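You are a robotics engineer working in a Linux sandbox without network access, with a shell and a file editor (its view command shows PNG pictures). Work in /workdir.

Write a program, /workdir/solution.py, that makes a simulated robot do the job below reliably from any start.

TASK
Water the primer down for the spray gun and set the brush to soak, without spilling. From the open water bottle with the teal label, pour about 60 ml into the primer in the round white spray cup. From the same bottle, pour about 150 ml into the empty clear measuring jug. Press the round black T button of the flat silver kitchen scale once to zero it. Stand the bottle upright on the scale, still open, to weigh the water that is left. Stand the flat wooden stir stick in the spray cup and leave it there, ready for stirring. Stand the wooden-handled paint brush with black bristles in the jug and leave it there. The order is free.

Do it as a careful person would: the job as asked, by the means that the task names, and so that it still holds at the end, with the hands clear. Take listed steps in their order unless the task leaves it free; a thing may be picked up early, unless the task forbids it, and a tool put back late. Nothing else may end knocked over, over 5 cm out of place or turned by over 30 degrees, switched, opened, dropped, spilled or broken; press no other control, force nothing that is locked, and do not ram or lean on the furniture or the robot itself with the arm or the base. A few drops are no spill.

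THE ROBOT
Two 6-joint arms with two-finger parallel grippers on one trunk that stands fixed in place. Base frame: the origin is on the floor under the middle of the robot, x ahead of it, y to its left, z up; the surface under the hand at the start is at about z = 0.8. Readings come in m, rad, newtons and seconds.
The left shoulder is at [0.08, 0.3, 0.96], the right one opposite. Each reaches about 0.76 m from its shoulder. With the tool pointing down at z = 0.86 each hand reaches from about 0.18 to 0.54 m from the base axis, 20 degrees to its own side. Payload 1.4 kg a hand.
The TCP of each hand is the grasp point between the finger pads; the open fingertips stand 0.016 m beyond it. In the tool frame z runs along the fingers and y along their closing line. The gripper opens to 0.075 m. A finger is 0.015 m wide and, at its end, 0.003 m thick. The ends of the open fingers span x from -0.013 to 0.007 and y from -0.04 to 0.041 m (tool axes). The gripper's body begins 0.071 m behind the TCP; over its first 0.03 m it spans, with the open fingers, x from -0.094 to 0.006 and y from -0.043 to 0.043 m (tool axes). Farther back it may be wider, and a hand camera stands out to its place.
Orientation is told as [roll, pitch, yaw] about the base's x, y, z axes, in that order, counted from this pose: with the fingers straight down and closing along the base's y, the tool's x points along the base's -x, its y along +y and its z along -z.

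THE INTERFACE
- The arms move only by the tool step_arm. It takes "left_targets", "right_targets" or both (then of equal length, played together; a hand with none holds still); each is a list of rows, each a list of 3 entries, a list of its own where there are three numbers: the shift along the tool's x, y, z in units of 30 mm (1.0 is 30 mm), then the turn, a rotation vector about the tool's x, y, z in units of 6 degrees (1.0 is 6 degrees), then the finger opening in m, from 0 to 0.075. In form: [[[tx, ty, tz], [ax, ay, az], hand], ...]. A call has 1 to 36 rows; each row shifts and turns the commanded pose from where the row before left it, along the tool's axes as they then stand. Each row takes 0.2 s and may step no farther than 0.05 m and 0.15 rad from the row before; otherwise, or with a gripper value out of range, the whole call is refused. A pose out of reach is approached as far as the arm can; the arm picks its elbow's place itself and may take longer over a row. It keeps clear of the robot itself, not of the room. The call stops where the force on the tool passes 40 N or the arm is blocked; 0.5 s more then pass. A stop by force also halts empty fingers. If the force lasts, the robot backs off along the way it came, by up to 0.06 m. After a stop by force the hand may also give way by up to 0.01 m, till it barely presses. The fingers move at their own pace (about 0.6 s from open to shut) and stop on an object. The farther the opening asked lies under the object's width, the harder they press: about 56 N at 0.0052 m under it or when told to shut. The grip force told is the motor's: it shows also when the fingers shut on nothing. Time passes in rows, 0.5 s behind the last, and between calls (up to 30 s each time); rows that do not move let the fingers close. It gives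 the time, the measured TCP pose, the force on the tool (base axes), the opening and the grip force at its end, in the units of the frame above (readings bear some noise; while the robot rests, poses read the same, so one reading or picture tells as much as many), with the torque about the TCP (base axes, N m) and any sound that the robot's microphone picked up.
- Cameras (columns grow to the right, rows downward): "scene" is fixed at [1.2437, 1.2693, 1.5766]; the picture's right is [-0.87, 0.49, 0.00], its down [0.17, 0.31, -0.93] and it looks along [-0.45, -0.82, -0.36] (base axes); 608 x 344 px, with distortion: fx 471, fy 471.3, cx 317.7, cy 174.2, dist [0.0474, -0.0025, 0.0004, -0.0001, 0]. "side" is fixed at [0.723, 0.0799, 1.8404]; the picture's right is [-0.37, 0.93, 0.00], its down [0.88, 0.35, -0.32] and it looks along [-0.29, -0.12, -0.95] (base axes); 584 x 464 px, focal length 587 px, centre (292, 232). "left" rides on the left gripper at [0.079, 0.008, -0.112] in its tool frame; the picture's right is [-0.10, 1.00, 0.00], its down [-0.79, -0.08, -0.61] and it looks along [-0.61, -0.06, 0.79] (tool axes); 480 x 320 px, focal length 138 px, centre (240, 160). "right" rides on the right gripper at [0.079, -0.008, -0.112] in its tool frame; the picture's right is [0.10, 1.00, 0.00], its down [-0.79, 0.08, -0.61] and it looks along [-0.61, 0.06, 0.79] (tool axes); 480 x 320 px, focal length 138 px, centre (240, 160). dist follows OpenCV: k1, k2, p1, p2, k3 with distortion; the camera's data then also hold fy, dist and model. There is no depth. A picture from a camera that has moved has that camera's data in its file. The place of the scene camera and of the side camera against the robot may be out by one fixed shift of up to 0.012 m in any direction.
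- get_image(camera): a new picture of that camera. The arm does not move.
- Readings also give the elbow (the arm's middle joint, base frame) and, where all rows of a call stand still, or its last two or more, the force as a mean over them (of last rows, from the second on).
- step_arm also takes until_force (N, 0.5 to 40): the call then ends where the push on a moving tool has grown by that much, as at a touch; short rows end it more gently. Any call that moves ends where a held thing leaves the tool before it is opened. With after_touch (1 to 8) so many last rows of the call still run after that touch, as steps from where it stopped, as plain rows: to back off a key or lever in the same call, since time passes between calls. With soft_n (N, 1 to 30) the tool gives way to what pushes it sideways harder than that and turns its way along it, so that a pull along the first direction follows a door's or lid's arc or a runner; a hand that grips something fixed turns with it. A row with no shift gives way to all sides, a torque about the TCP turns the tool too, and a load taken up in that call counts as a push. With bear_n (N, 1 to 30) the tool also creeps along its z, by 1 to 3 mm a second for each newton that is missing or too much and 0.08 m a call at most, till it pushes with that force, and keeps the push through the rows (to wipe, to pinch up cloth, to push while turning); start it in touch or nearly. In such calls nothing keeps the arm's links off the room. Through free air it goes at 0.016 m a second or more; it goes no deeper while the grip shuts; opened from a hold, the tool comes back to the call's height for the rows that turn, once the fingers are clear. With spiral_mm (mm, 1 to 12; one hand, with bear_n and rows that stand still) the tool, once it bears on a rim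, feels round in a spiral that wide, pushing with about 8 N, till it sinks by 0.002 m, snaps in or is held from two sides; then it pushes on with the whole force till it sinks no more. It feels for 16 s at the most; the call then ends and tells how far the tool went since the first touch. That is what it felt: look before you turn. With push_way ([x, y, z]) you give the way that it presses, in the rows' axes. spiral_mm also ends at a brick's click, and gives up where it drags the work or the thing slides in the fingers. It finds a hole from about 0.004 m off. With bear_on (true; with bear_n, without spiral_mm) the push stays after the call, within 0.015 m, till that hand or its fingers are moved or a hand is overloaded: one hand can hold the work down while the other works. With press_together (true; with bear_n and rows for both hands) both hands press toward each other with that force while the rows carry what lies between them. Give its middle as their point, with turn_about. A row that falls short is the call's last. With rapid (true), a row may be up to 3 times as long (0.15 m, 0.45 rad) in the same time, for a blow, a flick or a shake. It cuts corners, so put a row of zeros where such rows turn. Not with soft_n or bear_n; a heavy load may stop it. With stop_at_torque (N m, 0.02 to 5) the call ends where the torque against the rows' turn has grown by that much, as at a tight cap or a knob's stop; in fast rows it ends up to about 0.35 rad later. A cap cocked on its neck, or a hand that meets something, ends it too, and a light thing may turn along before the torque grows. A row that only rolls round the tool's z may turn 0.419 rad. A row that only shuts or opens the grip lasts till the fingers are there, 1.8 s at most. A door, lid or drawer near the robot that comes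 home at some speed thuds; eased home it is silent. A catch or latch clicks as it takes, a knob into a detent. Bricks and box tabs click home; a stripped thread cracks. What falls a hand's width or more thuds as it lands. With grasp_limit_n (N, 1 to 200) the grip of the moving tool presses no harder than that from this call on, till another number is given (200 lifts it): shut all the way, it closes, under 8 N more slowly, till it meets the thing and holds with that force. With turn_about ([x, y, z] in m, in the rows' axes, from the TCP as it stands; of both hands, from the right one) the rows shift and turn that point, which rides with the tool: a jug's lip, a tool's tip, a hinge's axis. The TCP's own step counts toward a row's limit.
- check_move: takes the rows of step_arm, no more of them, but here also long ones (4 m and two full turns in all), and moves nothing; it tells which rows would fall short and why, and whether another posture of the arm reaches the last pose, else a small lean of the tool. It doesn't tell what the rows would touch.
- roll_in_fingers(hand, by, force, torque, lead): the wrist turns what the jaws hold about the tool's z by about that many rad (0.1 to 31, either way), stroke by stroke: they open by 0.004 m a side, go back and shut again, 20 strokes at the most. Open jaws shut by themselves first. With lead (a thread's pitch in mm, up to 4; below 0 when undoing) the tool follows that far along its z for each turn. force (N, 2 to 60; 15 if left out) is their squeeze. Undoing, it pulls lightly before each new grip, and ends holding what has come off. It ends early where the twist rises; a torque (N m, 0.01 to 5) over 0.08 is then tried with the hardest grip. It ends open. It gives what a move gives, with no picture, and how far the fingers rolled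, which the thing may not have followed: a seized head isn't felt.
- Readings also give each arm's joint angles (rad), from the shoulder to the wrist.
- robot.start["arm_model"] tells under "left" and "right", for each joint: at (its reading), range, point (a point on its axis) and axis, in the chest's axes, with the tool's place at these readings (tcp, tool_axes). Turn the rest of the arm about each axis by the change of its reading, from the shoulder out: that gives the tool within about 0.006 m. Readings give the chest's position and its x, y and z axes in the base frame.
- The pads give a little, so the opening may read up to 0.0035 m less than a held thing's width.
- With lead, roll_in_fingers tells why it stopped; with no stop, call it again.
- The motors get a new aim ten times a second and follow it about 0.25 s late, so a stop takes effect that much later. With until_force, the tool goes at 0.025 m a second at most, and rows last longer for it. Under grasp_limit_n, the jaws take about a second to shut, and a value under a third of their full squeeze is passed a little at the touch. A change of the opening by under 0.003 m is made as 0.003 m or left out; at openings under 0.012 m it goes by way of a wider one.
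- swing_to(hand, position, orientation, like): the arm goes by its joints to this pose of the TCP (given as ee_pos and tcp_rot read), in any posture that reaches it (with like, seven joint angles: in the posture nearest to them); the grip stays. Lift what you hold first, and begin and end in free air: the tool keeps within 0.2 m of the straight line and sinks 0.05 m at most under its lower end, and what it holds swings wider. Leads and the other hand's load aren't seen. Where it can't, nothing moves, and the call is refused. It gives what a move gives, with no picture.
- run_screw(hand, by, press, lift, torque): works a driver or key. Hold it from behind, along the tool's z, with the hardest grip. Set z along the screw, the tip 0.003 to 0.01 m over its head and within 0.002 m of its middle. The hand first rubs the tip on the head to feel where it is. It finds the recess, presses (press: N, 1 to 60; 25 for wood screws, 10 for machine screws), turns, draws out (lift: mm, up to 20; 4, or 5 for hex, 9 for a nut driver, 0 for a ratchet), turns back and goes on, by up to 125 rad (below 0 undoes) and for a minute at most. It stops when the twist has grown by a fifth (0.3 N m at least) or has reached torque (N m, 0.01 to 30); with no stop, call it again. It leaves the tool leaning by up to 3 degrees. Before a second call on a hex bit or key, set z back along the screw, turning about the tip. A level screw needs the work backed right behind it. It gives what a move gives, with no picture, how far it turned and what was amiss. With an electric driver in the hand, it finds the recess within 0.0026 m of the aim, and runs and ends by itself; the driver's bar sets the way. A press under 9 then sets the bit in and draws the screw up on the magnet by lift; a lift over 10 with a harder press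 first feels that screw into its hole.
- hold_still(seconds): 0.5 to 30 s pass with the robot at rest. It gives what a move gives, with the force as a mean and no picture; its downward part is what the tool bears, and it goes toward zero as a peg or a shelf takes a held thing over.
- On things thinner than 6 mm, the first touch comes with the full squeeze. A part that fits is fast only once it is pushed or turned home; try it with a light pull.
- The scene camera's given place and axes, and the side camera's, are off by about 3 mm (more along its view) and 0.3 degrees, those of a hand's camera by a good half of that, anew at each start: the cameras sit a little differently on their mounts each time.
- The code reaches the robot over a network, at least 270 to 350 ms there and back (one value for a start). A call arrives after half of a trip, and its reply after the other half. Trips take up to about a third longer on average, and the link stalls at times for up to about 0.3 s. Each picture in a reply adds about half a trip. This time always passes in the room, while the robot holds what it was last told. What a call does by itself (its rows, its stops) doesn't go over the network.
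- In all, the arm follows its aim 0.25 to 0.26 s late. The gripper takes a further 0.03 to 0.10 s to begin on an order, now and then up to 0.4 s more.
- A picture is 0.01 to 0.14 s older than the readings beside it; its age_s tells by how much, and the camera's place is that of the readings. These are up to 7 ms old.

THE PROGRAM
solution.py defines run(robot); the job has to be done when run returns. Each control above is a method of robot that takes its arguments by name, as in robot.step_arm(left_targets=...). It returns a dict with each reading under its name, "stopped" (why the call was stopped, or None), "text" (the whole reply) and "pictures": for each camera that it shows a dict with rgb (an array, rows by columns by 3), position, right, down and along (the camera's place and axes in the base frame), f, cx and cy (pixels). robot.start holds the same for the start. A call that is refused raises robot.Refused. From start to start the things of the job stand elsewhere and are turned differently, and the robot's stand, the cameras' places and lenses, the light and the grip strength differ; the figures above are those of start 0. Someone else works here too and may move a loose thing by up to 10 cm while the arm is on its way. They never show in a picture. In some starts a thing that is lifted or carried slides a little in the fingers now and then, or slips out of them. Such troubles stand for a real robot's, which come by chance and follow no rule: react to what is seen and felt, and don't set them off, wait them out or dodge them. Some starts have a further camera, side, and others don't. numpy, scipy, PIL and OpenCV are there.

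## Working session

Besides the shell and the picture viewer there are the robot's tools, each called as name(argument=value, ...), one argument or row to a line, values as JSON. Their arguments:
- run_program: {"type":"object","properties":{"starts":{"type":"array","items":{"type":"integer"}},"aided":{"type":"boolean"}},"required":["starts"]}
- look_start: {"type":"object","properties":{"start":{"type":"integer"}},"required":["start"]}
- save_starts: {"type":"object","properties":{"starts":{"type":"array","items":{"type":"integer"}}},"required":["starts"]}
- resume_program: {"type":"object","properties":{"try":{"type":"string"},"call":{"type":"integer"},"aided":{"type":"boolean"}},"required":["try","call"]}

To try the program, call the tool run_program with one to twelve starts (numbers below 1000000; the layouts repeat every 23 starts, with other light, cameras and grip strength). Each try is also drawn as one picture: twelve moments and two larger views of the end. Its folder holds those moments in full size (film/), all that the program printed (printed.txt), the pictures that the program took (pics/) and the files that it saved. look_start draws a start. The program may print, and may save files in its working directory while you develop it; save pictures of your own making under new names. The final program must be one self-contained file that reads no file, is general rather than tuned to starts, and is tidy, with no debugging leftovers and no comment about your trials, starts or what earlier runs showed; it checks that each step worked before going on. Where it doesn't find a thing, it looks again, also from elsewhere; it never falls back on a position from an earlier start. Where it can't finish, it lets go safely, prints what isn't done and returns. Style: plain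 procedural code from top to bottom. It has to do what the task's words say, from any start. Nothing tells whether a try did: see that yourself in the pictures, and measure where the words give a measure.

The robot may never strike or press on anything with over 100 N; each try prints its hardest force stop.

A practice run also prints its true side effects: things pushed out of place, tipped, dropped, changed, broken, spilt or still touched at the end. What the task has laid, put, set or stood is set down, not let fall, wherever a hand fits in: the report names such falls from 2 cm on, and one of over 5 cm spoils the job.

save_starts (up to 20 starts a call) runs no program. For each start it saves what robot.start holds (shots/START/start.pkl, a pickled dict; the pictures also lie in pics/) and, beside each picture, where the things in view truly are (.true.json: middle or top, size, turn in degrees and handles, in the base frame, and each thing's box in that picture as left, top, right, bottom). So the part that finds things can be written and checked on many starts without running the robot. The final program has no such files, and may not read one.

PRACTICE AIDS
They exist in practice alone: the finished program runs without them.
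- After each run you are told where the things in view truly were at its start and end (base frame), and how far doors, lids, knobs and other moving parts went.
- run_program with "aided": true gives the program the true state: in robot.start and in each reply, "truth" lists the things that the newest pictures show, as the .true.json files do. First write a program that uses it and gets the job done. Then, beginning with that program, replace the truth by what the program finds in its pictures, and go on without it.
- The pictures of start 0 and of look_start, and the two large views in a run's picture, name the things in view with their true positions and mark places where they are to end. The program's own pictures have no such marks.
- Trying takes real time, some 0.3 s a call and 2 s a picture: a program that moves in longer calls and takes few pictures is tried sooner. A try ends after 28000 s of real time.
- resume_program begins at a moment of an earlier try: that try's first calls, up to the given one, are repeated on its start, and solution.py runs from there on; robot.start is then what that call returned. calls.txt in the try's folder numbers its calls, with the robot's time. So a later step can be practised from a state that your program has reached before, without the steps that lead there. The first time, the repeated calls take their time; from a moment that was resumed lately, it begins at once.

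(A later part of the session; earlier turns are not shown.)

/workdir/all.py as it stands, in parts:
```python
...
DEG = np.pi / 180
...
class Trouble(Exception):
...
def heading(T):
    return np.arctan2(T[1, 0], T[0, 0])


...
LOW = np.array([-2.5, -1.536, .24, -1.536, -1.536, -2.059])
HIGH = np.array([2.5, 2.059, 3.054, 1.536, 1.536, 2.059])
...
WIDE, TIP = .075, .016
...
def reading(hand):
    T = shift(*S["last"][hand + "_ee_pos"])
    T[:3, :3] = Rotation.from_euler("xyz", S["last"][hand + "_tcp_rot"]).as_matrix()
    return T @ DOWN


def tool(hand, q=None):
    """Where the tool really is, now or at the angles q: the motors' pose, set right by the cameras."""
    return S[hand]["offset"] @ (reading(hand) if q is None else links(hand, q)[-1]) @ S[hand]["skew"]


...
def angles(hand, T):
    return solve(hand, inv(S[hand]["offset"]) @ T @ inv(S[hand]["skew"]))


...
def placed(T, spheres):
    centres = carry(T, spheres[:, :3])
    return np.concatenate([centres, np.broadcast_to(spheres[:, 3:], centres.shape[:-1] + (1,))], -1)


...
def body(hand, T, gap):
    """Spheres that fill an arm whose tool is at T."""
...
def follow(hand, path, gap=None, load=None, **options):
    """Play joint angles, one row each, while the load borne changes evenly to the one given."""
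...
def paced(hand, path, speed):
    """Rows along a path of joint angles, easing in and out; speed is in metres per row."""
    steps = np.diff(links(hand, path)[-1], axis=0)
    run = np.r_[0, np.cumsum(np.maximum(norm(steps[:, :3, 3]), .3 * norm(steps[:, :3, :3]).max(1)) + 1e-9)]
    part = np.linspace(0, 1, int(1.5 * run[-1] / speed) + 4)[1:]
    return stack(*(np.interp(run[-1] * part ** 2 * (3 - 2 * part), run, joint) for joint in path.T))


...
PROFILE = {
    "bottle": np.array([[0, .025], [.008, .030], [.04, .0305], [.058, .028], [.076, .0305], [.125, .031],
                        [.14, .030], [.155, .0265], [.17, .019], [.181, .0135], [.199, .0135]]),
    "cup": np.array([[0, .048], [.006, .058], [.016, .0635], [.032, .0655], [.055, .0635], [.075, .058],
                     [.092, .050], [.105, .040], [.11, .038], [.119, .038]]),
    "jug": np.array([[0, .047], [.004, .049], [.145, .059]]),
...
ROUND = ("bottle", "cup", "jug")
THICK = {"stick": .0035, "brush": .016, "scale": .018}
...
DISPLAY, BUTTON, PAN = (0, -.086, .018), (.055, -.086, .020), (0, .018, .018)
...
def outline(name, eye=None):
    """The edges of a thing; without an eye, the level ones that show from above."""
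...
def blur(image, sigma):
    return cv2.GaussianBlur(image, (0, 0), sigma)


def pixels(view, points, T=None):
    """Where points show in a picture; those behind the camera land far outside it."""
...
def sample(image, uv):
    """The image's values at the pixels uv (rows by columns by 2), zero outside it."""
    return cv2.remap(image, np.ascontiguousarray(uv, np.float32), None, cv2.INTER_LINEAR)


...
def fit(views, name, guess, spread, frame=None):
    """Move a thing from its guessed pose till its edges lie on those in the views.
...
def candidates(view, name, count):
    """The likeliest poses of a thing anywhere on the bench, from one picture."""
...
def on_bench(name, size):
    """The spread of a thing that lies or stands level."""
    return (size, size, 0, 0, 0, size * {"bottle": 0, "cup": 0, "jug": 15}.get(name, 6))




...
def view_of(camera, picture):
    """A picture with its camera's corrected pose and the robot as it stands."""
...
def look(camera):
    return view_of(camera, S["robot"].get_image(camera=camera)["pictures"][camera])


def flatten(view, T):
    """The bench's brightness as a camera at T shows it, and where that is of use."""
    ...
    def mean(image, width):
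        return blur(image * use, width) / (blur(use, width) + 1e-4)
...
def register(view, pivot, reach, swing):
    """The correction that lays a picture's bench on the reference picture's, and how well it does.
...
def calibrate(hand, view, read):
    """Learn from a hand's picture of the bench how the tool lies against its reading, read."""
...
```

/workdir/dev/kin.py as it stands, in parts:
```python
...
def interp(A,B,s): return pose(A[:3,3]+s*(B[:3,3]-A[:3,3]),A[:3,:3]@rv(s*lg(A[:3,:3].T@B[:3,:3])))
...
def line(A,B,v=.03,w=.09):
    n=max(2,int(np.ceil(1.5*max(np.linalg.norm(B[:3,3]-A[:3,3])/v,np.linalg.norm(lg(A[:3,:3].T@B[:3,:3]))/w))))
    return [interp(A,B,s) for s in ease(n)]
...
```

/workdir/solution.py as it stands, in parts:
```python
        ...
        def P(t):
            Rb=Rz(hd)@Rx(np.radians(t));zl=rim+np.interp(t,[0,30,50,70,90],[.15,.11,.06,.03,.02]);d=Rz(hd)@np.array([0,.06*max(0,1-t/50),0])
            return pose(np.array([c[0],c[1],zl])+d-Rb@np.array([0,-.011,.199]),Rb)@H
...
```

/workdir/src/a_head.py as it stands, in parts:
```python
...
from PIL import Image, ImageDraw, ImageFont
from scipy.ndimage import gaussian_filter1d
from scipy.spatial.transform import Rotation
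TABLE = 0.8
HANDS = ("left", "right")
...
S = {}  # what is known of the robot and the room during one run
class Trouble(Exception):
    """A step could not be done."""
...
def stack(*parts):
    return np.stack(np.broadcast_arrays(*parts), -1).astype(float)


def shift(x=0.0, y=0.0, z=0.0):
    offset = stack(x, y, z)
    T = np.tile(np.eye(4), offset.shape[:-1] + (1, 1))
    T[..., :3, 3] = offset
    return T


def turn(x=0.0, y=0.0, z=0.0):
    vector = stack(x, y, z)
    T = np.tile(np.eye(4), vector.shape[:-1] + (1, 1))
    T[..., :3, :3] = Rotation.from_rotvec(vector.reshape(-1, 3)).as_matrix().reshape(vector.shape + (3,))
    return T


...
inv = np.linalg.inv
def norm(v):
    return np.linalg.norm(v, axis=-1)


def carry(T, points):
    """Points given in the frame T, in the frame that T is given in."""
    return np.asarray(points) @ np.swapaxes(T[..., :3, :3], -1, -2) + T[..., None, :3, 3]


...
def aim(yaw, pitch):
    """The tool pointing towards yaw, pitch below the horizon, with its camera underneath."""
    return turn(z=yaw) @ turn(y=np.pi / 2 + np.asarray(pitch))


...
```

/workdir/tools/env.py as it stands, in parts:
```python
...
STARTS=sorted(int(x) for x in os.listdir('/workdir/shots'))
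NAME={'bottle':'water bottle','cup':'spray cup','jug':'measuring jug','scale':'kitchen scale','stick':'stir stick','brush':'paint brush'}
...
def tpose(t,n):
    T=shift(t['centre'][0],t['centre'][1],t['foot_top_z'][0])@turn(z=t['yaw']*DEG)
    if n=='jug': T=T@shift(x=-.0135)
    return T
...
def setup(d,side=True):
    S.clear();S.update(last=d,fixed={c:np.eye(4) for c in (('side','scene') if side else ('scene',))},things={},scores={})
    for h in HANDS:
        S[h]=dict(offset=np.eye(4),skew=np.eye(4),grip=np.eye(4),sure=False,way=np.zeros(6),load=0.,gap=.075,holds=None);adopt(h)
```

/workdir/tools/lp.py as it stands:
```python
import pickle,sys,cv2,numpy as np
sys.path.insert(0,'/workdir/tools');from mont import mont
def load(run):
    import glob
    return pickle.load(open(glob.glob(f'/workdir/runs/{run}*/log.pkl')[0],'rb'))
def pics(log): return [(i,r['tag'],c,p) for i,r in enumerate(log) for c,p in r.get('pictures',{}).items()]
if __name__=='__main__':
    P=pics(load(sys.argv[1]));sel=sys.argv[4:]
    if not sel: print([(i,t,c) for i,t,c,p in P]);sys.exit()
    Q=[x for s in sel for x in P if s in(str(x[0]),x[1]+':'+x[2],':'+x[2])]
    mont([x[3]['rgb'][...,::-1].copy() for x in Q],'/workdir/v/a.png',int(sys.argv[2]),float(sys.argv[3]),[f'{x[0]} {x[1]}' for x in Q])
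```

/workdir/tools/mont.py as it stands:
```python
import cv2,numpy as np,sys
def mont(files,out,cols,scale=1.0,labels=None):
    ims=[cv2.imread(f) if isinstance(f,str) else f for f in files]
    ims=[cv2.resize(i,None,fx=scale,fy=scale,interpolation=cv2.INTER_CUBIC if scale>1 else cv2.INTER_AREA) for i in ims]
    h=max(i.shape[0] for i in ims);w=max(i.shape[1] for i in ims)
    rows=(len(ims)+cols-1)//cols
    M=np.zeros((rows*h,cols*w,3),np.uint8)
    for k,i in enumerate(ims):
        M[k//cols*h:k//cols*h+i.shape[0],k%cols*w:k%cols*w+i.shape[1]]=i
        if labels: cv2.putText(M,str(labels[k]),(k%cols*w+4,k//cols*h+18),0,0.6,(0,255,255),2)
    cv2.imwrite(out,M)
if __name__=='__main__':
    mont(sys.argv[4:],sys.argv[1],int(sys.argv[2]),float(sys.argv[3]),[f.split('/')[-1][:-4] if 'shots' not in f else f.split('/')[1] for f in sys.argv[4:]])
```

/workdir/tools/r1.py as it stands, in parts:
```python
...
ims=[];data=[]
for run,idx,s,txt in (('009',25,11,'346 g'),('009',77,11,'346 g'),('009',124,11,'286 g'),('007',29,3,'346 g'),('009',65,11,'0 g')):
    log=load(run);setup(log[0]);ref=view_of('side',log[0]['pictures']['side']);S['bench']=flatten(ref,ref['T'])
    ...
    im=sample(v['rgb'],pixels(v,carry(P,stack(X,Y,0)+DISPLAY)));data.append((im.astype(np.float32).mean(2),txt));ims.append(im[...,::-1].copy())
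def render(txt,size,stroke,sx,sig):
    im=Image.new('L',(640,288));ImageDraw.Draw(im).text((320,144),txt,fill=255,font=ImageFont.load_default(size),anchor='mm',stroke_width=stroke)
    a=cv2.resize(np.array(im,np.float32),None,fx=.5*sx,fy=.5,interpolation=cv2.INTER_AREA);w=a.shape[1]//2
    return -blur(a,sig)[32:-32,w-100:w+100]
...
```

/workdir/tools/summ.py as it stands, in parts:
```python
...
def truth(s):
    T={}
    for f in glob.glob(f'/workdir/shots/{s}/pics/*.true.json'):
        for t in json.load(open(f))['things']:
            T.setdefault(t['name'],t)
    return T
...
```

View /workdir/v/a.png

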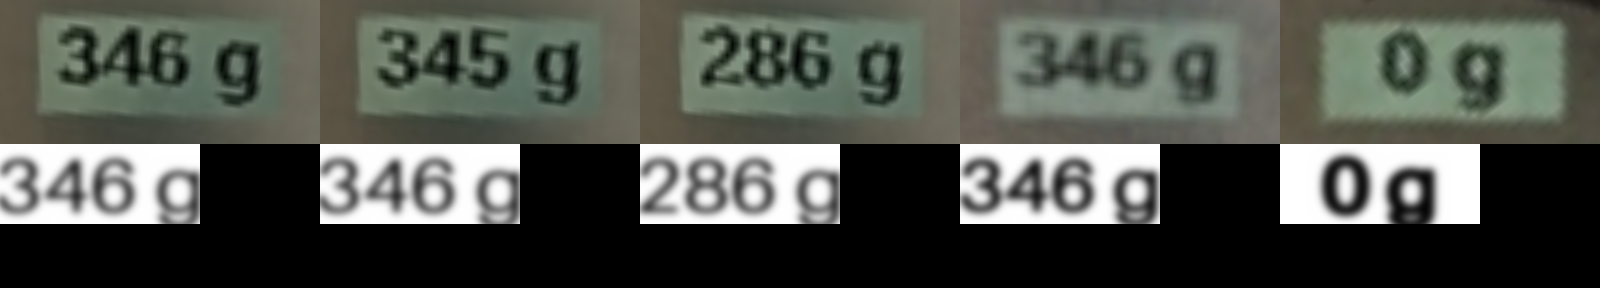

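```bash
cd /workdir && cat > tools/r2.py <<'EOF'
exec(open('tools/r1.py').read().split('def render')[0].replace("77,11,'346 g'","77,11,'345 g'"))
pickle.dump(data,open('v/disp.pkl','wb'))
def render(txt,size,stroke,pitch,gap,sx,sig):
    im=Image.new('L',(640,288));d=ImageDraw.Draw(im);n=txt[:-2];f=ImageFont.load_default(size)
    xs=np.r_[np.arange(len(n))*pitch,(len(n)-1)*pitch+gap];xs=xs-(xs[0]+xs[-1])/2
    for ch,x in zip(n+'g',xs): d.text((320+x/sx,185),ch,fill=255,font=f,anchor='ms',stroke_width=stroke)
    a=cv2.resize(np.array(im,np.float32),None,fx=.5*sx,fy=.5,interpolation=cv2.INTER_AREA);w=a.shape[1]//2
    return -blur(a,sig)[32:-28,w-108:w+108]
def flat(g): return g/cv2.GaussianBlur(cv2.dilate(g,np.ones((25,25))),(0,0),6)
def sc(p,D): return np.mean([cv2.matchTemplate(flat(g),render(t,*p),cv2.TM_CCOEFF_NORMED).max() for g,t in D])
p=[150,2,90,140,1.,4];st=[5,1,2,3,.04,.5]
for it in range(8):
    for i in range(6):
        c=[]
        for k in (-1,0,1):
            q=list(p);q[i]=max(q[i]+k*st[i],0);c.append((sc(q,data[:4]),q))
        b,p=max(c)
print(b,p)
ims=[]
for g,t in data:
    r=sorted(((cv2.matchTemplate(flat(g),render(f'{n} g',*p),cv2.TM_CCOEFF_NORMED).max().round(3).item(),n) for n in range(0,520)),reverse=True)[:5];print(t,r)
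    ims+=[np.dstack([np.clip(flat(g)*220,0,255).astype(np.uint8)]*3),np.dstack([(render(t,*p)+255).astype(np.uint8)]*3)]
mont(ims[::2]+ims[1::2],'v/a.png',5)
EOF
python tools/r2.py
```

```text
True
0.8165048530030009 71.20448880260793
True
0.8256850161562408 70.94852313303156
True
0.7971854576293268 71.19396828432768
True
0.7812059812283102 68.71168231334194
0.7124510061867317 60.05784383301658
0.91729724 [150, 0, 90, 140, 1.0, 4.0]
346 g [(0.9210000038146973, 346), (0.9120000004768372, 345), (0.9100000262260437, 348), (0.9020000100135803, 340), (0.890999972820282, 349)]
345 g [(0.9200000166893005, 345), (0.8830000162124634, 346), (0.8790000081062317, 348), (0.8679999709129333, 349), (0.8659999966621399, 343)]
286 g [(0.8939999938011169, 286), (0.8859999775886536, 386), (0.8809999823570251, 288), (0.878000020980835, 285), (0.8740000128746033, 280)]
346 g [(0.9330000281333923, 346), (0.9259999990463257, 345), (0.9179999828338623, 348), (0.9110000133514404, 340), (0.8949999809265137, 349)]
0 g [(0.8880000114440918, 0), (0.8679999709129333, 9), (0.8679999709129333, 6), (0.8450000286102295, 3), (0.8429999947547913, 8)]
```

View /workdir/v/a.png

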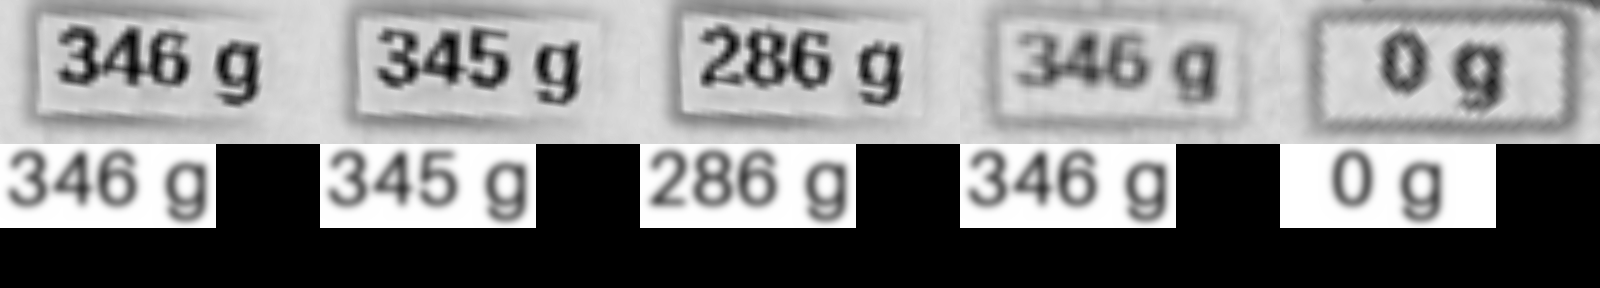

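```bash
cd /workdir && cat > src/e_find.py <<'EOF'


# ---------------------------------------------------------------- finding the things

SURE = {"bottle": .3, "cup": .36, "jug": .22, "scale": .45, "stick": .6, "brush": .42}  # least match


def fixed_views():
    return [look(camera) for camera in S["fixed"]]


def seek(views, name):
    """Search the whole bench for a thing; gives its pose and match."""
    found = (None, 0.0)
    for view in views:
        for guess in candidates(view, name, 3):
            pose, match, seen = fit(views, name, guess, on_bench(name, .005))
            if seen > 30 and match > found[1]:
                found = (pose, match)
        if found[1] > SURE[name]:
            break
    return found


def survey(views):
    """Bring the places of the things that stand about up to date; gives those that have moved."""
    moved = []
    for name in SURE:
        if name in S["done"] or holder(name):
            continue
        known, match = S["things"].get(name), 0.0
        if known is not None:
            pose, match, seen = fit(views, name, known, on_bench(name, .004))
            if seen < 40:
                continue
        if match < SURE[name]:
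            pose, match = seek(views, name)
        if match >= SURE[name]:
            S["things"][name] = pose
            if known is None or norm(pose[:3, 3] - known[:3, 3]) > .015:
                moved.append(name)
    return moved


def holder(name):
    return next((hand for hand in HANDS if S[hand]["holds"] == name), None)


def numeral(text):
    """How the scale's display shows a number of grams, at a quarter of a millimetre a pixel."""
    image, font = Image.new("L", (432, 168)), ImageFont.load_default(150)
    places = np.r_[90 * np.arange(len(text)), 90 * len(text) + 50]
    for sign, x in zip(text + "g", places - places[-1] / 2):
        ImageDraw.Draw(image).text((216 + x, 121), sign, fill=255, font=font, anchor="ms")
    return -blur(np.array(image, np.float32), 8)[::2, ::2]


def read_display(view, scale):
    """How well each number of grams matches the display of the scale at this pose."""
    x, y = np.meshgrid(np.arange(-.04, .04, .00025), np.arange(.018, -.018, -.00025))
    grey = sample(view["rgb"], pixels(view, carry(scale, stack(x, y, 0) + DISPLAY))).mean(2).astype(np.float32)
    grey /= blur(cv2.dilate(grey, np.ones((25, 25))), 6) + 1
    return np.array([cv2.matchTemplate(grey, numeral(str(grams)), cv2.TM_CCOEFF_NORMED).max()
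                     for grams in range(560)])
EOF
cat > src/f_plan.py <<'EOF'


# ---------------------------------------------------------------- keeping clear

def distance_table(profile):
    """The distance from a round thing, for each millimetre of radius and height."""
    radius, z = np.mgrid[:300, :400] / 1000
    inside = (z <= profile[-1, 0]) & (radius <= np.interp(z, *profile.T))
    return (distance_transform_edt(~inside) - distance_transform_edt(inside)) / 1000


# The jug's handle may point any way, so it counts as a collar all round.
TABLES = {"bottle": distance_table(PROFILE["bottle"]), "cup": distance_table(PROFILE["cup"]),
          "jug": distance_table(np.array([[.13, .098], [.135, .066], [.145, .066]]))}
HALF = {"scale": (.085, .11), "stick": (.1525, .014), "brush": (.11, .0255)}


def distance(name, points):
    x, y, z = np.moveaxis(carry(inv(S["things"][name]), points), -1, 0)
    if name in ROUND:
        return TABLES[name][np.minimum(1000 * np.hypot(x, y), 299).astype(int), np.clip(1000 * z, 0, 399).astype(int)]
    beyond = stack(abs(x) - HALF[name][0], abs(y) - HALF[name][1], abs(z - THICK[name] / 2) - THICK[name] / 2)
    return norm(np.maximum(beyond, 0))


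def filling(name):
    """Spheres that fill a thing that can be carried."""
    place, radius = PROFILE[name].T
    along = np.linspace(place[0] + .7 * radius[0], place[-1] - .7 * radius[-1], 12)
    size = np.interp(along, place, radius)
    return stack(0, 0, along, size) if name in ROUND else stack(along, 0, THICK[name] / 2, size)


def clearance(spheres, skip=()):
    gaps = [distance(name, spheres[..., :3]) for name in S["things"] if name not in skip]
    if "bench" not in skip:
        gaps.append(spheres[..., 2] - TABLE)
    return (np.min(gaps, 0) - spheres[..., 3]).min(-1)


FORBIDDEN = 100


def crowding(spare):
    """A cost that is zero above 1 and forbidding below 0."""
    return np.maximum(1 - spare, 0) ** 2 + FORBIDDEN * (spare < 0) * (1 - spare)


def risk(hand, T, gap, skip=(), load=None):
    """The cost of tool poses: joints near their limits, the arm or its load (spheres) near things."""
    q, spheres = angles(hand, T), body(hand, T, gap)
    if load is not None:
        spheres = np.concatenate([spheres, placed(T, load)], -2)
    spare = np.minimum(q - LOW, HIGH - q) / (.15, .15, .5, .15, .15, .15)
    return crowding(spare).sum(-1) + 4 * crowding((clearance(spheres, skip) - .002) / .03)


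def cheapest(cost, *ranges, count=250):
    """The values within their ranges that cost least, by a narrowing random search, and that cost."""
    rng, (low, high) = np.random.default_rng(0), np.transpose(ranges)
    tries = np.vstack([(low + high) / 2, rng.uniform(low, high, (2 * count, len(low)))])
    for width in (.15, .1, .06, .035, .02, 0):
        costs = cost(*tries.T)
        elite = tries[np.argsort(costs)[:8]]
        tries = elite[np.arange(count) % 8] + rng.normal(size=(count, len(low))) * width * (high - low)
        tries = np.vstack([elite[:1], np.clip(tries, low, high)])
    return elite[0], costs.min()


def plan(what, cost, *ranges, **options):
    values, least = cheapest(cost, *ranges, **options)
    if least >= FORBIDDEN:
        raise Trouble("no room to " + what)
    return values


def load_of(hand):
    """The spheres of what a hand holds, in the tool's frame."""
    return placed(S[hand]["grip"], filling(S[hand]["holds"])) if S[hand]["holds"] else None


def tilt_of(T):
    return np.arccos(np.clip(T[..., 2, 2], -1, 1))


def travel(hand, goal, gap=None):
    """Go through free air to a pose, bending the way round what stands in it."""
    arm = S[hand]
    start, end, part = arm["q"], angles(hand, goal), np.linspace(0, 1, 21)[:, None]
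    waves = np.sin(np.pi * part * (1, 2, 3)) / (1, 2, 4)

    def ways(*bends):
        return start + part * (end - start) + waves @ stack(*bends).reshape(-1, 3, 6)

    def cost(*bends):
        T = tool(hand, ways(*bends))
        total = risk(hand, T[:, 1:-1], arm["gap"], (arm["holds"],), load_of(hand)).sum(1)
        if arm["holds"] == "bottle":
            tilt = tilt_of(T @ arm["grip"])
            total += crowding((np.maximum(tilt[:, 0], tilt[:, -1]) - tilt.max(1)) / .1 + 1)
        return total + (stack(*bends) ** 2).sum(-1)

    bends = np.zeros(18)
    if cost(*bends[:, None])[0] > .3:
        bends = plan("move the arm", cost, *18 * [(-.6, .6)], count=120)
    follow(hand, paced(hand, ways(*bends)[0], .025 if arm["holds"] else .04), gap)


def park(hand):
    """Take a hand out of the cameras' way."""
    side = 1 if hand == "left" else -1
    travel(hand, shift(.27, side * .46, 1.06) @ aim(side * .6, 1.0))
EOF
sed -i 's/from scipy.ndimage import gaussian_filter1d/from scipy.ndimage import distance_transform_edt, gaussian_filter1d/' src/a_head.py
cat > tools/k1.py <<'EOF'
from env import *
# feasibility of the flat things' plans on true layouts
def pinch(place,slant): return shift(x=place)@turn(x=np.pi)@turn(y=slant)@shift(z=-TIP)
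FLOOR=.005
for s in STARTS[:23]:
    d=start(s);T=truth(s);setup(d);S['things']={n:tpose(T[NAME[n]],n) for n in NAME};S['things']['bottle']=S['things']['scale']@shift(*PAN);o=f'{s:2d}';t0=time.time()
    for name,vessel,rng_,sl,ln in (('stick','cup',(-.05,-.01),(-.1,.1),(.05,.14)),('brush','jug',(-.085,-.06),(-.3,.35),(.1,.26))):
        res=[]
        for hand in HANDS:
            def parts(place,slant,yaw,lean):
                hold=pinch(place,slant);G=S['things'][name]@hold
                stand=shift(*S['things'][vessel][:3,3]+(0,0,FLOOR))@aim(yaw,lean)@turn(x=np.pi)@shift(x=-HALF[name][0])@hold
                return [risk(hand,G,.045,(name,'bench')),risk(hand,shift(z=.06)@G,.045,(name,)),risk(hand,stand,WIDE,(name,)),risk(hand,shift(z=.16)@stand,WIDE,(name,)),risk(hand,shift(z=.03)@stand@shift(z=-.06),WIDE,(name,))]
            v,c=cheapest(lambda *a:sum(parts(*a))+a[1]**2,rng_,sl,(-1.5,1.5),ln);res.append((c,hand,v,np.array(parts(*v))))
        c,h,v,p=min(res,key=lambda r:r[0]);o+=f' | {name} {h[0]} {c:.2f} {v.round(2)} {p.round(1)} other {max(r[0] for r in res):.0f}'
    print(o,round(time.time()-t0,1))
EOF
OMP_NUM_THREADS=1 python tools/k1.py
```

```text
 0 | stick l 260.99 [-0.05  0.1   0.01  0.08] [132. 129.   0.   0.   0.] other 288 | brush r 1025.96 [-0.06 -0.11  0.93  0.1 ] [567.8 454.1   4.    0.    0. ] other 2085 0.6
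 1 | stick l 0.00 [-0.03  0.    0.    0.1 ] [0. 0. 0. 0. 0.] other 528 | brush r 1898.32 [-0.06 -0.09  0.61  0.11] [1081.1  813.5    3.7    0.     0. ] other 2656 0.7
 2 | stick l 0.00 [-0.03  0.    0.    0.1 ] [0. 0. 0. 0. 0.] other 468 | brush r 1857.46 [-0.06 -0.11 -0.41  0.1 ] [1109.2  744.3    4.     0.     0. ] other 2489 0.7
 3 | stick r 0.00 [-0.01 -0.   -0.33  0.12] [0. 0. 0. 0. 0.] other 4 | brush r 1396.79 [-0.06 -0.1  -0.47  0.1 ] [774.4 618.3   4.    0.    0. ] other 2196 0.7
 4 | stick l 895.99 [-0.01 -0.1  -0.68  0.07] [485.8 410.2   0.    0.    0. ] other 897 | brush r 1563.13 [-0.06 -0.11 -0.48  0.1 ] [913.3 645.8   4.    0.    0. ] other 2363 0.7
 5 | stick r 0.00 [-0.03  0.    0.    0.1 ] [0. 0. 0. 0. 0.] other 473 | brush r 1898.32 [-0.06 -0.09  0.61  0.11] [1081.1  813.5    3.7    0.     0. ] other 2827 0.7
 6 | stick l 1.46 [-0.05  0.04 -0.95  0.14] [1.5 0.  0.  0.  0. ] other 416 | brush r 1341.50 [-0.06 -0.11  0.61  0.1 ] [719.2 618.3   4.    0.    0. ] other 2257 0.7
 7 | stick r 0.01 [-0.04 -0.    0.19  0.08] [0. 0. 0. 0. 0.] other 500 | brush r 452.27 [-0.06 -0.09 -0.27  0.1 ] [444.8   3.9   3.5   0.    0. ] other 1141 0.7
 8 | stick r 0.00 [-0.03  0.    0.    0.1 ] [0. 0. 0. 0. 0.] other 619 | brush r 466.10 [-0.06 -0.1  -0.55  0.1 ] [458.5   3.9   3.7   0.    0. ] other 1543 0.7
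 9 | stick l 0.68 [-0.03  0.1   0.09  0.11] [0.5 0.2 0.  0.  0. ] other 223 | brush r 1898.32 [-0.06 -0.09  0.83  0.1 ] [1081.1  813.5    3.7    0.     0. ] other 2530 0.7
10 | stick l 0.01 [-0.05  0.03 -0.26  0.1 ] [0. 0. 0. 0. 0.] other 554 | brush r 1898.32 [-0.06 -0.09 -0.45  0.11] [1081.1  813.5    3.7    0.     0. ] other 2587 0.7
11 | stick l 1.19 [-0.05  0.01  0.41  0.05] [1.2 0.  0.  0.  0. ] other 368 | brush r 1870.36 [-0.06 -0.09 -0.15  0.1 ] [1081.1  785.8    3.5    0.     0. ] other 2629 0.7
12 | stick l 1.00 [-0.03  0.1   0.37  0.14] [0.9 0.1 0.  0.  0. ] other 224 | brush r 532.80 [-0.06 -0.21  0.65  0.1 ] [  3.7   2.3 526.8   0.    0. ] other 1106 0.7
13 | stick r 0.17 [-0.05 -0.1   0.38  0.14] [0.1 0.  0.  0.  0. ] other 313 | brush r 438.35 [-0.06 -0.1  -0.43  0.1 ] [431.2   3.4   3.7   0.    0. ] other 1366 0.7
14 | stick l 2.66 [-0.05  0.08 -0.58  0.09] [2.1 0.5 0.  0.  0. ] other 368 | brush r 1898.32 [-0.06 -0.09  0.61  0.11] [1081.1  813.5    3.7    0.     0. ] other 2826 0.7
15 | stick l 0.68 [-0.03  0.1  -0.16  0.11] [0.5 0.2 0.  0.  0. ] other 223 | brush r 1094.06 [-0.06 -0.09 -0.    0.11] [595.3 495.    3.7   0.    0. ] other 1657 0.7
16 | stick l 0.68 [-0.03  0.1  -0.27  0.07] [0.5 0.2 0.  0.  0. ] other 223 | brush r 1913.49 [-0.06 -0.11 -0.54  0.1 ] [1151.4  758.1    4.     0.     0. ] other 2545 0.7
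17 | stick r 0.00 [-0.01 -0.    0.18  0.12] [0. 0. 0. 0. 0.] other 468 | brush r 1176.56 [-0.06 -0.11 -0.45  0.1 ] [636.5 536.1   4.    0.    0. ] other 1981 0.6
18 | stick l 0.79 [-0.03  0.   -0.91  0.14] [0.8 0.  0.  0.  0. ] other 438 | brush r 601.03 [-0.06 -0.26  0.72  0.1 ] [  3.7   2.  595.3   0.    0. ] other 1108 0.7
19 | stick l 0.01 [-0.01 -0.09 -0.29  0.07] [0. 0. 0. 0. 0.] other 458 | brush r 1898.32 [-0.06 -0.09  0.61  0.11] [1081.1  813.5    3.7    0.     0. ] other 2826 0.7
20 | stick l 1.38 [-0.01 -0.1  -0.42  0.1 ] [0.8 0.6 0.  0.  0. ] other 382 | brush r 1783.77 [-0.06  0.06 -0.41  0.1 ] [955.1 827.4   1.3   0.    0. ] other 2728 0.7
21 | stick r 0.89 [-0.01 -0.1   0.25  0.09] [0.4 0.5 0.  0.  0. ] other 707 | brush r 1898.32 [-0.06 -0.09 -0.24  0.1 ] [1081.1  813.5    3.7    0.     0. ] other 2380 0.6
22 | stick r 7.41 [-0.05  0.1  -0.02  0.07] [4.3 3.1 0.  0.  0. ] other 538 | brush r 1493.60 [-0.06 -0.11 -0.65  0.1 ] [843.8 645.8   4.    0.    0. ] other 2874 0.6
```

```bash
cd /workdir && cat > tools/k2.py <<'EOF'
from env import *
for s in STARTS[:23]:
    T=truth(s);P={n:tpose(T[NAME[n]],n) for n in NAME}
    j=inv(P['brush'])@P['jug'];k=inv(P['stick'])
    print(s,'brush',P['brush'][:2,3],'jug in brush',j[:2,3],round(heading(j)/DEG),'| in stick: jug',(k@P['jug'])[:2,3],round(heading(k@P['jug'])/DEG),'cup',(k@P['cup'])[:2,3],'scale',(k@P['scale'])[:2,3],'stick',P['stick'][:2,3],round(heading(P['stick'])/DEG))
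EOF
python tools/k2.py
```

```text
0 brush [ 0.419 -0.315] jug in brush [-0.167 -0.138] -174 | in stick: jug [0.157 0.166] 96 cup [-0.026  0.112] scale [-0.2   0.12] stick [ 0.42 -0.02] -90
1 brush [ 0.419 -0.215] jug in brush [-0.151 -0.103] 90 | in stick: jug [-0.242 -0.174] 178 cup [-0.046 -0.188] scale [ 0.151 -0.157] stick [0.388 0.124] 92
2 brush [ 0.369 -0.215] jug in brush [-0.19  -0.068] -95 | in stick: jug [-0.217 -0.218] -8 cup [ 0.007 -0.144] scale [ 0.213 -0.171] stick [0.33  0.058] 93
3 brush [ 0.369 -0.265] jug in brush [-0.186 -0.111] -178 | in stick: jug [0.184 0.185] 92 cup [-0.004  0.173] scale [-0.2   0.12] stick [0.37 0.03] -90
4 brush [ 0.369 -0.265] jug in brush [-0.176 -0.104] 1 | in stick: jug [-0.143 -0.131] 83 cup [ 0.031 -0.149] scale [ 0.251 -0.13 ] stick [ 0.396 -0.037] 98
5 brush [ 0.419 -0.265] jug in brush [-0.151 -0.104] 90 | in stick: jug [0.142 0.178] -4 cup [-0.032  0.231] scale [-0.25   0.175] stick [ 0.383 -0.032] -86
6 brush [ 0.469 -0.215] jug in brush [-0.137 -0.13 ] 19 | in stick: jug [0.165 0.136] -71 cup [-0.005  0.115] scale [-0.2   0.12] stick [0.47 0.08] -90
7 brush [ 0.319 -0.265] jug in brush [-0.156 -0.148] -4 | in stick: jug [0.093 0.147] -95 cup [-0.07   0.143] scale [-0.255  0.117] stick [ 0.327 -0.027] -89
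8 brush [ 0.319 -0.365] jug in brush [-0.151 -0.148] -175 | in stick: jug [0.103 0.204] 101 cup [-0.056  0.184] scale [-0.239  0.139] stick [ 0.277 -0.093] -96
9 brush [ 0.369 -0.215] jug in brush [-0.151 -0.103] 90 | in stick: jug [0.192 0.15 ] 0 cup [0.01  0.181] scale [-0.2   0.12] stick [0.37 0.08] -90
10 brush [ 0.319 -0.265] jug in brush [-0.151 -0.104] 90 | in stick: jug [-0.243 -0.174] 174 cup [-0.028 -0.142] scale [ 0.15  -0.185] stick [0.272 0.062] 96
11 brush [ 0.419 -0.215] jug in brush [-0.159 -0.101] -1 | in stick: jug [0.249 0.171] -96 cup [0.059 0.167] scale [-0.147  0.167] stick [0.386 0.119] -85
12 brush [ 0.369 -0.215] jug in brush [-0.218 -0.106] 0 | in stick: jug [0.189 0.217] -90 cup [-0.01   0.128] scale [-0.2   0.12] stick [0.37 0.08] -90
13 brush [ 0.419 -0.265] jug in brush [-0.193 -0.135] 22 | in stick: jug [0.171 0.229] -72 cup [-0.013  0.136] scale [-0.193  0.183] stick [0.371 0.025] -86
14 brush [ 0.419 -0.265] jug in brush [-0.151 -0.104] 90 | in stick: jug [0.192 0.15 ] 0 cup [0.006 0.102] scale [-0.2   0.12] stick [0.42 0.03] -90
15 brush [ 0.369 -0.215] jug in brush [-0.166 -0.135] 170 | in stick: jug [0.16  0.165] 80 cup [-0.005  0.201] scale [-0.2   0.12] stick [0.37 0.08] -90
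16 brush [ 0.369 -0.215] jug in brush [-0.193 -0.008] -90 | in stick: jug [0.287 0.192] 180 cup [0.008 0.192] scale [-0.2   0.12] stick [0.37 0.08] -90
17 brush [ 0.319 -0.315] jug in brush [-0.165 -0.132] 167 | in stick: jug [0.163 0.164] 77 cup [-0.005  0.162] scale [-0.2   0.12] stick [ 0.32 -0.02] -90
18 brush [ 0.419 -0.165] jug in brush [-0.202 -0.12 ] -4 | in stick: jug [0.193 0.266] -89 cup [0.019 0.122] scale [-0.173  0.153] stick [0.373 0.171] -95
19 brush [ 0.419 -0.265] jug in brush [-0.151 -0.104] 90 | in stick: jug [-0.109 -0.198] -170 cup [ 0.061 -0.165] scale [ 0.272 -0.1  ] stick [ 0.394 -0.02 ] 80
20 brush [ 0.419 -0.265] jug in brush [-0.101 -0.113] -178 | in stick: jug [-0.173 -0.137] -89 cup [ 0.016 -0.224] scale [ 0.209 -0.164] stick [0.38  0.018] 91
21 brush [ 0.369 -0.165] jug in brush [-0.151 -0.104] 90 | in stick: jug [0.202 0.08 ] -25 cup [0.035 0.192] scale [-0.165  0.218] stick [0.362 0.088] -65
22 brush [ 0.469 -0.315] jug in brush [-0.142 -0.121] 165 | in stick: jug [-0.06 -0.16] -92 cup [ 0.104 -0.11 ] scale [ 0.299 -0.055] stick [ 0.469 -0.099] 77
```

```bash
cd /workdir && cat > tools/prep.py <<'EOF'
from env import *
# cache calibrations for the saved starts
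C={}
for s in STARTS[int(sys.argv[1])::2]:
    d=start(s);setup(d);ref=view_of('side',d['pictures']['side']);S['bench']=flatten(ref,ref['T'])
    for h in HANDS: calibrate(h,view_of(h,d['pictures'][h]),reading(h))
    v=view_of('scene',d['pictures']['scene']);S['fixed']['scene']=register(v,v['T'][:3,3],.008,.006)[0]
    V=[view_of(c,d['pictures'][c]) for c in ('side','scene')];T=truth(s)
    off=np.mean([(fit(V,n,tpose(T[NAME[n]],n),on_bench(n,.006))[0]-tpose(T[NAME[n]],n))[:3,3] for n in('cup','stick')],0)
    pickle.dump(({h:{k:S[h][k] for k in('offset','skew','sure')} for h in HANDS},S['fixed'],off),open(f'v/cal_{s}.pkl','wb'))
EOF
cat >> tools/env.py <<'EOF'
def ready(s):
    d=start(s);setup(d);a,S['fixed'],off=pickle.load(open(f'/workdir/v/cal_{s}.pkl','rb'))
    for h in HANDS: S[h].update(a[h])
    T=truth(s);return {c:view_of(c,p) for c,p in d['pictures'].items()},{n:shift(*off)@tpose(T[NAME[n]],n) for n in NAME if NAME[n] in T}
EOF
export OMP_NUM_THREADS=1; (python tools/prep.py 0 & python tools/prep.py 1; wait)
cat > tools/j2.py <<'EOF'
from env import *
bad=0
for s in STARTS[int(sys.argv[1]):46:2]:
    V,P=ready(s);o=f'{s:3d} yaw {heading(P["jug"])/DEG:4.0f}'
    for cams in (('side',),('side','scene'),('side','scene','right')):
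        v=[V[c] for c in cams];F=[fit(v,'jug',P['jug']@turn(z=(a+7)*DEG),on_bench('jug',.003)[:5]+(.12,)) for a in range(0,360,20)]
        E=np.array([heading(inv(P['jug'])@f[0])/DEG for f in F]);Q=np.array([f[1] for f in F]);ok=abs(E)<20
        o+=f' | {E[Q.argmax()]:4.0f} {Q[ok].max():.3f} {Q[ok].max()-Q[~ok].max():6.3f}'
    print(o)
EOF
(python tools/j2.py 0 > v/o1.txt &  python tools/j2.py 1 > v/o2.txt; wait); cat v/o1.txt v/o2.txt | sort -n
```

```text
  0 yaw    6 |   -1 0.453  0.017 |  -83 0.371 -0.003 |   -2 0.349  0.004
  1 yaw  -90 |    6 0.485  0.022 |    0 0.400  0.036 |   -0 0.394  0.027
  2 yaw   85 |   -1 0.358  0.050 |   -2 0.289  0.019 |   -1 0.314  0.015
  3 yaw    2 |   -1 0.406  0.006 | -105 0.281 -0.011 |  -76 0.269 -0.013
  4 yaw -179 |    3 0.445  0.009 |    2 0.306  0.012 |   99 0.264 -0.012
  5 yaw  -90 |   14 0.492  0.027 |   15 0.390  0.024 |   14 0.366  0.026
  6 yaw -161 |    2 0.481  0.038 |    2 0.335  0.020 |   -2 0.249  0.004
  7 yaw  176 |   66 0.459 -0.002 |   60 0.378 -0.010 |    0 0.316  0.007
  8 yaw    5 | -152 0.497 -0.016 | -151 0.350 -0.034 | -148 0.345 -0.020
  9 yaw  -90 |   -2 0.420  0.040 |    0 0.376  0.028 |    0 0.359  0.035
 10 yaw  -90 |   -1 0.536  0.029 |   -1 0.462  0.017 |   -1 0.410  0.020
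 11 yaw  179 |    3 0.491  0.008 |   -6 0.350  0.009 |   91 0.323 -0.004
 12 yaw  180 |   89 0.412 -0.006 |   -1 0.326  0.012 |   91 0.276 -0.006
 13 yaw -158 |    1 0.493  0.041 |    2 0.334  0.023 |    1 0.328  0.014
 14 yaw  -90 |  -12 0.395  0.017 |  -11 0.328  0.005 |  -11 0.308  0.010
 15 yaw  -10 |    5 0.480  0.022 |   -0 0.389  0.013 |   -0 0.365  0.003
 16 yaw   90 |    0 0.389  0.042 |    1 0.372  0.037 |    1 0.328  0.015
 17 yaw  -13 |   10 0.516  0.018 |   -2 0.369  0.016 |   -2 0.360  0.017
 18 yaw  176 |    1 0.433  0.009 |    1 0.298  0.005 |  113 0.260 -0.016
 19 yaw  -90 |    5 0.517  0.017 |    6 0.439  0.037 |   -0 0.417  0.030
 20 yaw    2 |   -1 0.372  0.039 |    0 0.312  0.020 |    0 0.323  0.015
 21 yaw  -90 |   -3 0.390  0.035 |    0 0.372  0.047 |   -7 0.313  0.011
 22 yaw  -15 |  -78 0.455 -0.033 |  -79 0.373 -0.011 |  -79 0.364 -0.009
 23 yaw    6 |   -3 0.475  0.011 |  -88 0.370 -0.000 |   -3 0.349  0.004
 24 yaw  -90 |    5 0.571  0.035 |    5 0.435  0.005 |    5 0.339  0.013
 25 yaw   85 |   -1 0.401  0.056 |   -1 0.316  0.027 |   -0 0.313  0.005
 26 yaw    2 |  -93 0.378 -0.001 |  -82 0.306 -0.013 |  -82 0.281 -0.013
 27 yaw -179 |    2 0.486  0.007 |   72 0.329 -0.008 |   72 0.282 -0.028
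 28 yaw  -90 |   -1 0.507  0.071 |   12 0.427  0.041 |   12 0.404  0.029
 29 yaw -161 |    1 0.514  0.027 | -154 0.385 -0.015 |   89 0.360 -0.013
 30 yaw  176 |  106 0.435 -0.001 |    1 0.347  0.001 |   -0 0.304  0.003
 31 yaw    5 | -144 0.503 -0.014 | -148 0.398 -0.006 |  -37 0.372 -0.005
 32 yaw  -90 |   -1 0.361  0.039 |   14 0.264  0.010 |   13 0.285  0.014
 33 yaw  -90 |   -2 0.431  0.036 |   -1 0.362  0.037 |   -1 0.332  0.038
 34 yaw  179 |   92 0.485 -0.006 |  113 0.354 -0.011 |  112 0.282 -0.030
 35 yaw  180 |    1 0.402  0.018 |    1 0.321  0.007 |   87 0.270 -0.007
 36 yaw -158 |    1 0.459  0.019 |    1 0.385  0.013 |    1 0.388  0.002
 37 yaw  -90 |   -1 0.546  0.066 |   -1 0.409  0.041 |   -1 0.359  0.035
 38 yaw  -10 |    4 0.483  0.014 |   -0 0.381  0.015 |  104 0.360 -0.000
 39 yaw   90 |    0 0.444  0.041 |    1 0.405  0.049 |    1 0.359  0.022
 40 yaw  -13 |  -73 0.464 -0.018 |  -23 0.354 -0.004 |  -23 0.324 -0.004
 41 yaw  176 |    2 0.404  0.035 |   -0 0.310  0.014 |  110 0.277 -0.007
 42 yaw  -90 |   -1 0.594  0.024 |   -1 0.422  0.017 |   -1 0.374  0.026
 43 yaw    2 |   -2 0.457  0.037 |   -1 0.365  0.018 |   -1 0.353  0.014
 44 yaw  -90 |    1 0.531  0.020 |    1 0.426  0.039 |   -1 0.352  0.014
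 45 yaw  -15 |   -4 0.427  0.023 |   -1 0.325  0.023 |   -2 0.322  0.017
```

```bash
cd /workdir && cat > tools/j3.py <<'EOF'
from env import *
X,Y=np.meshgrid(np.arange(-.1,.13,.0005),np.arange(.08,-.08,-.0005));A={}
for s in STARTS:
    V,P=ready(s);v=V['side'];T=fit([v],'jug',P['jug'],(.003,.003,0,0,0,0))[0]
    for z in (.145,.128):
        pts=carry(T,stack(X,Y,z));im=sample(np.log(v['rgb'].astype(np.float32).mean(2)+10),pixels(v,pts));im=blur(im,1.5)
        hp=im-blur(im,12);hp/=np.sqrt(blur(hp*hp,20)+1e-4);gy,gx=np.gradient(im);g=np.hypot(gx,gy);g/=blur(g,16)+1e-3
        A.setdefault((z,0),[]).append(hp);A.setdefault((z,1),[]).append(g)
ims=[]
for k,a in A.items():
    m=np.mean(a,0);m=cv2.normalize(m,None,0,255,cv2.NORM_MINMAX).astype(np.uint8);m=np.dstack([m]*3)
    for x in np.arange(-.1,.13,.01): cv2.line(m,(int(round((x+.1)/.0005)),160),(int(round((x+.1)/.0005)),163),(0,0,255))
    for p in outline('jug'):
        if p[2]>.1: cv2.circle(m,(int((p[0]+.1)/.0005),int((.08-p[1])/.0005)),1,(0,255,0),-1)
    ims.append(m)
mont(ims,'v/a.png',2,1.5)
EOF
python tools/j3.py
```

```text
(no output)
```

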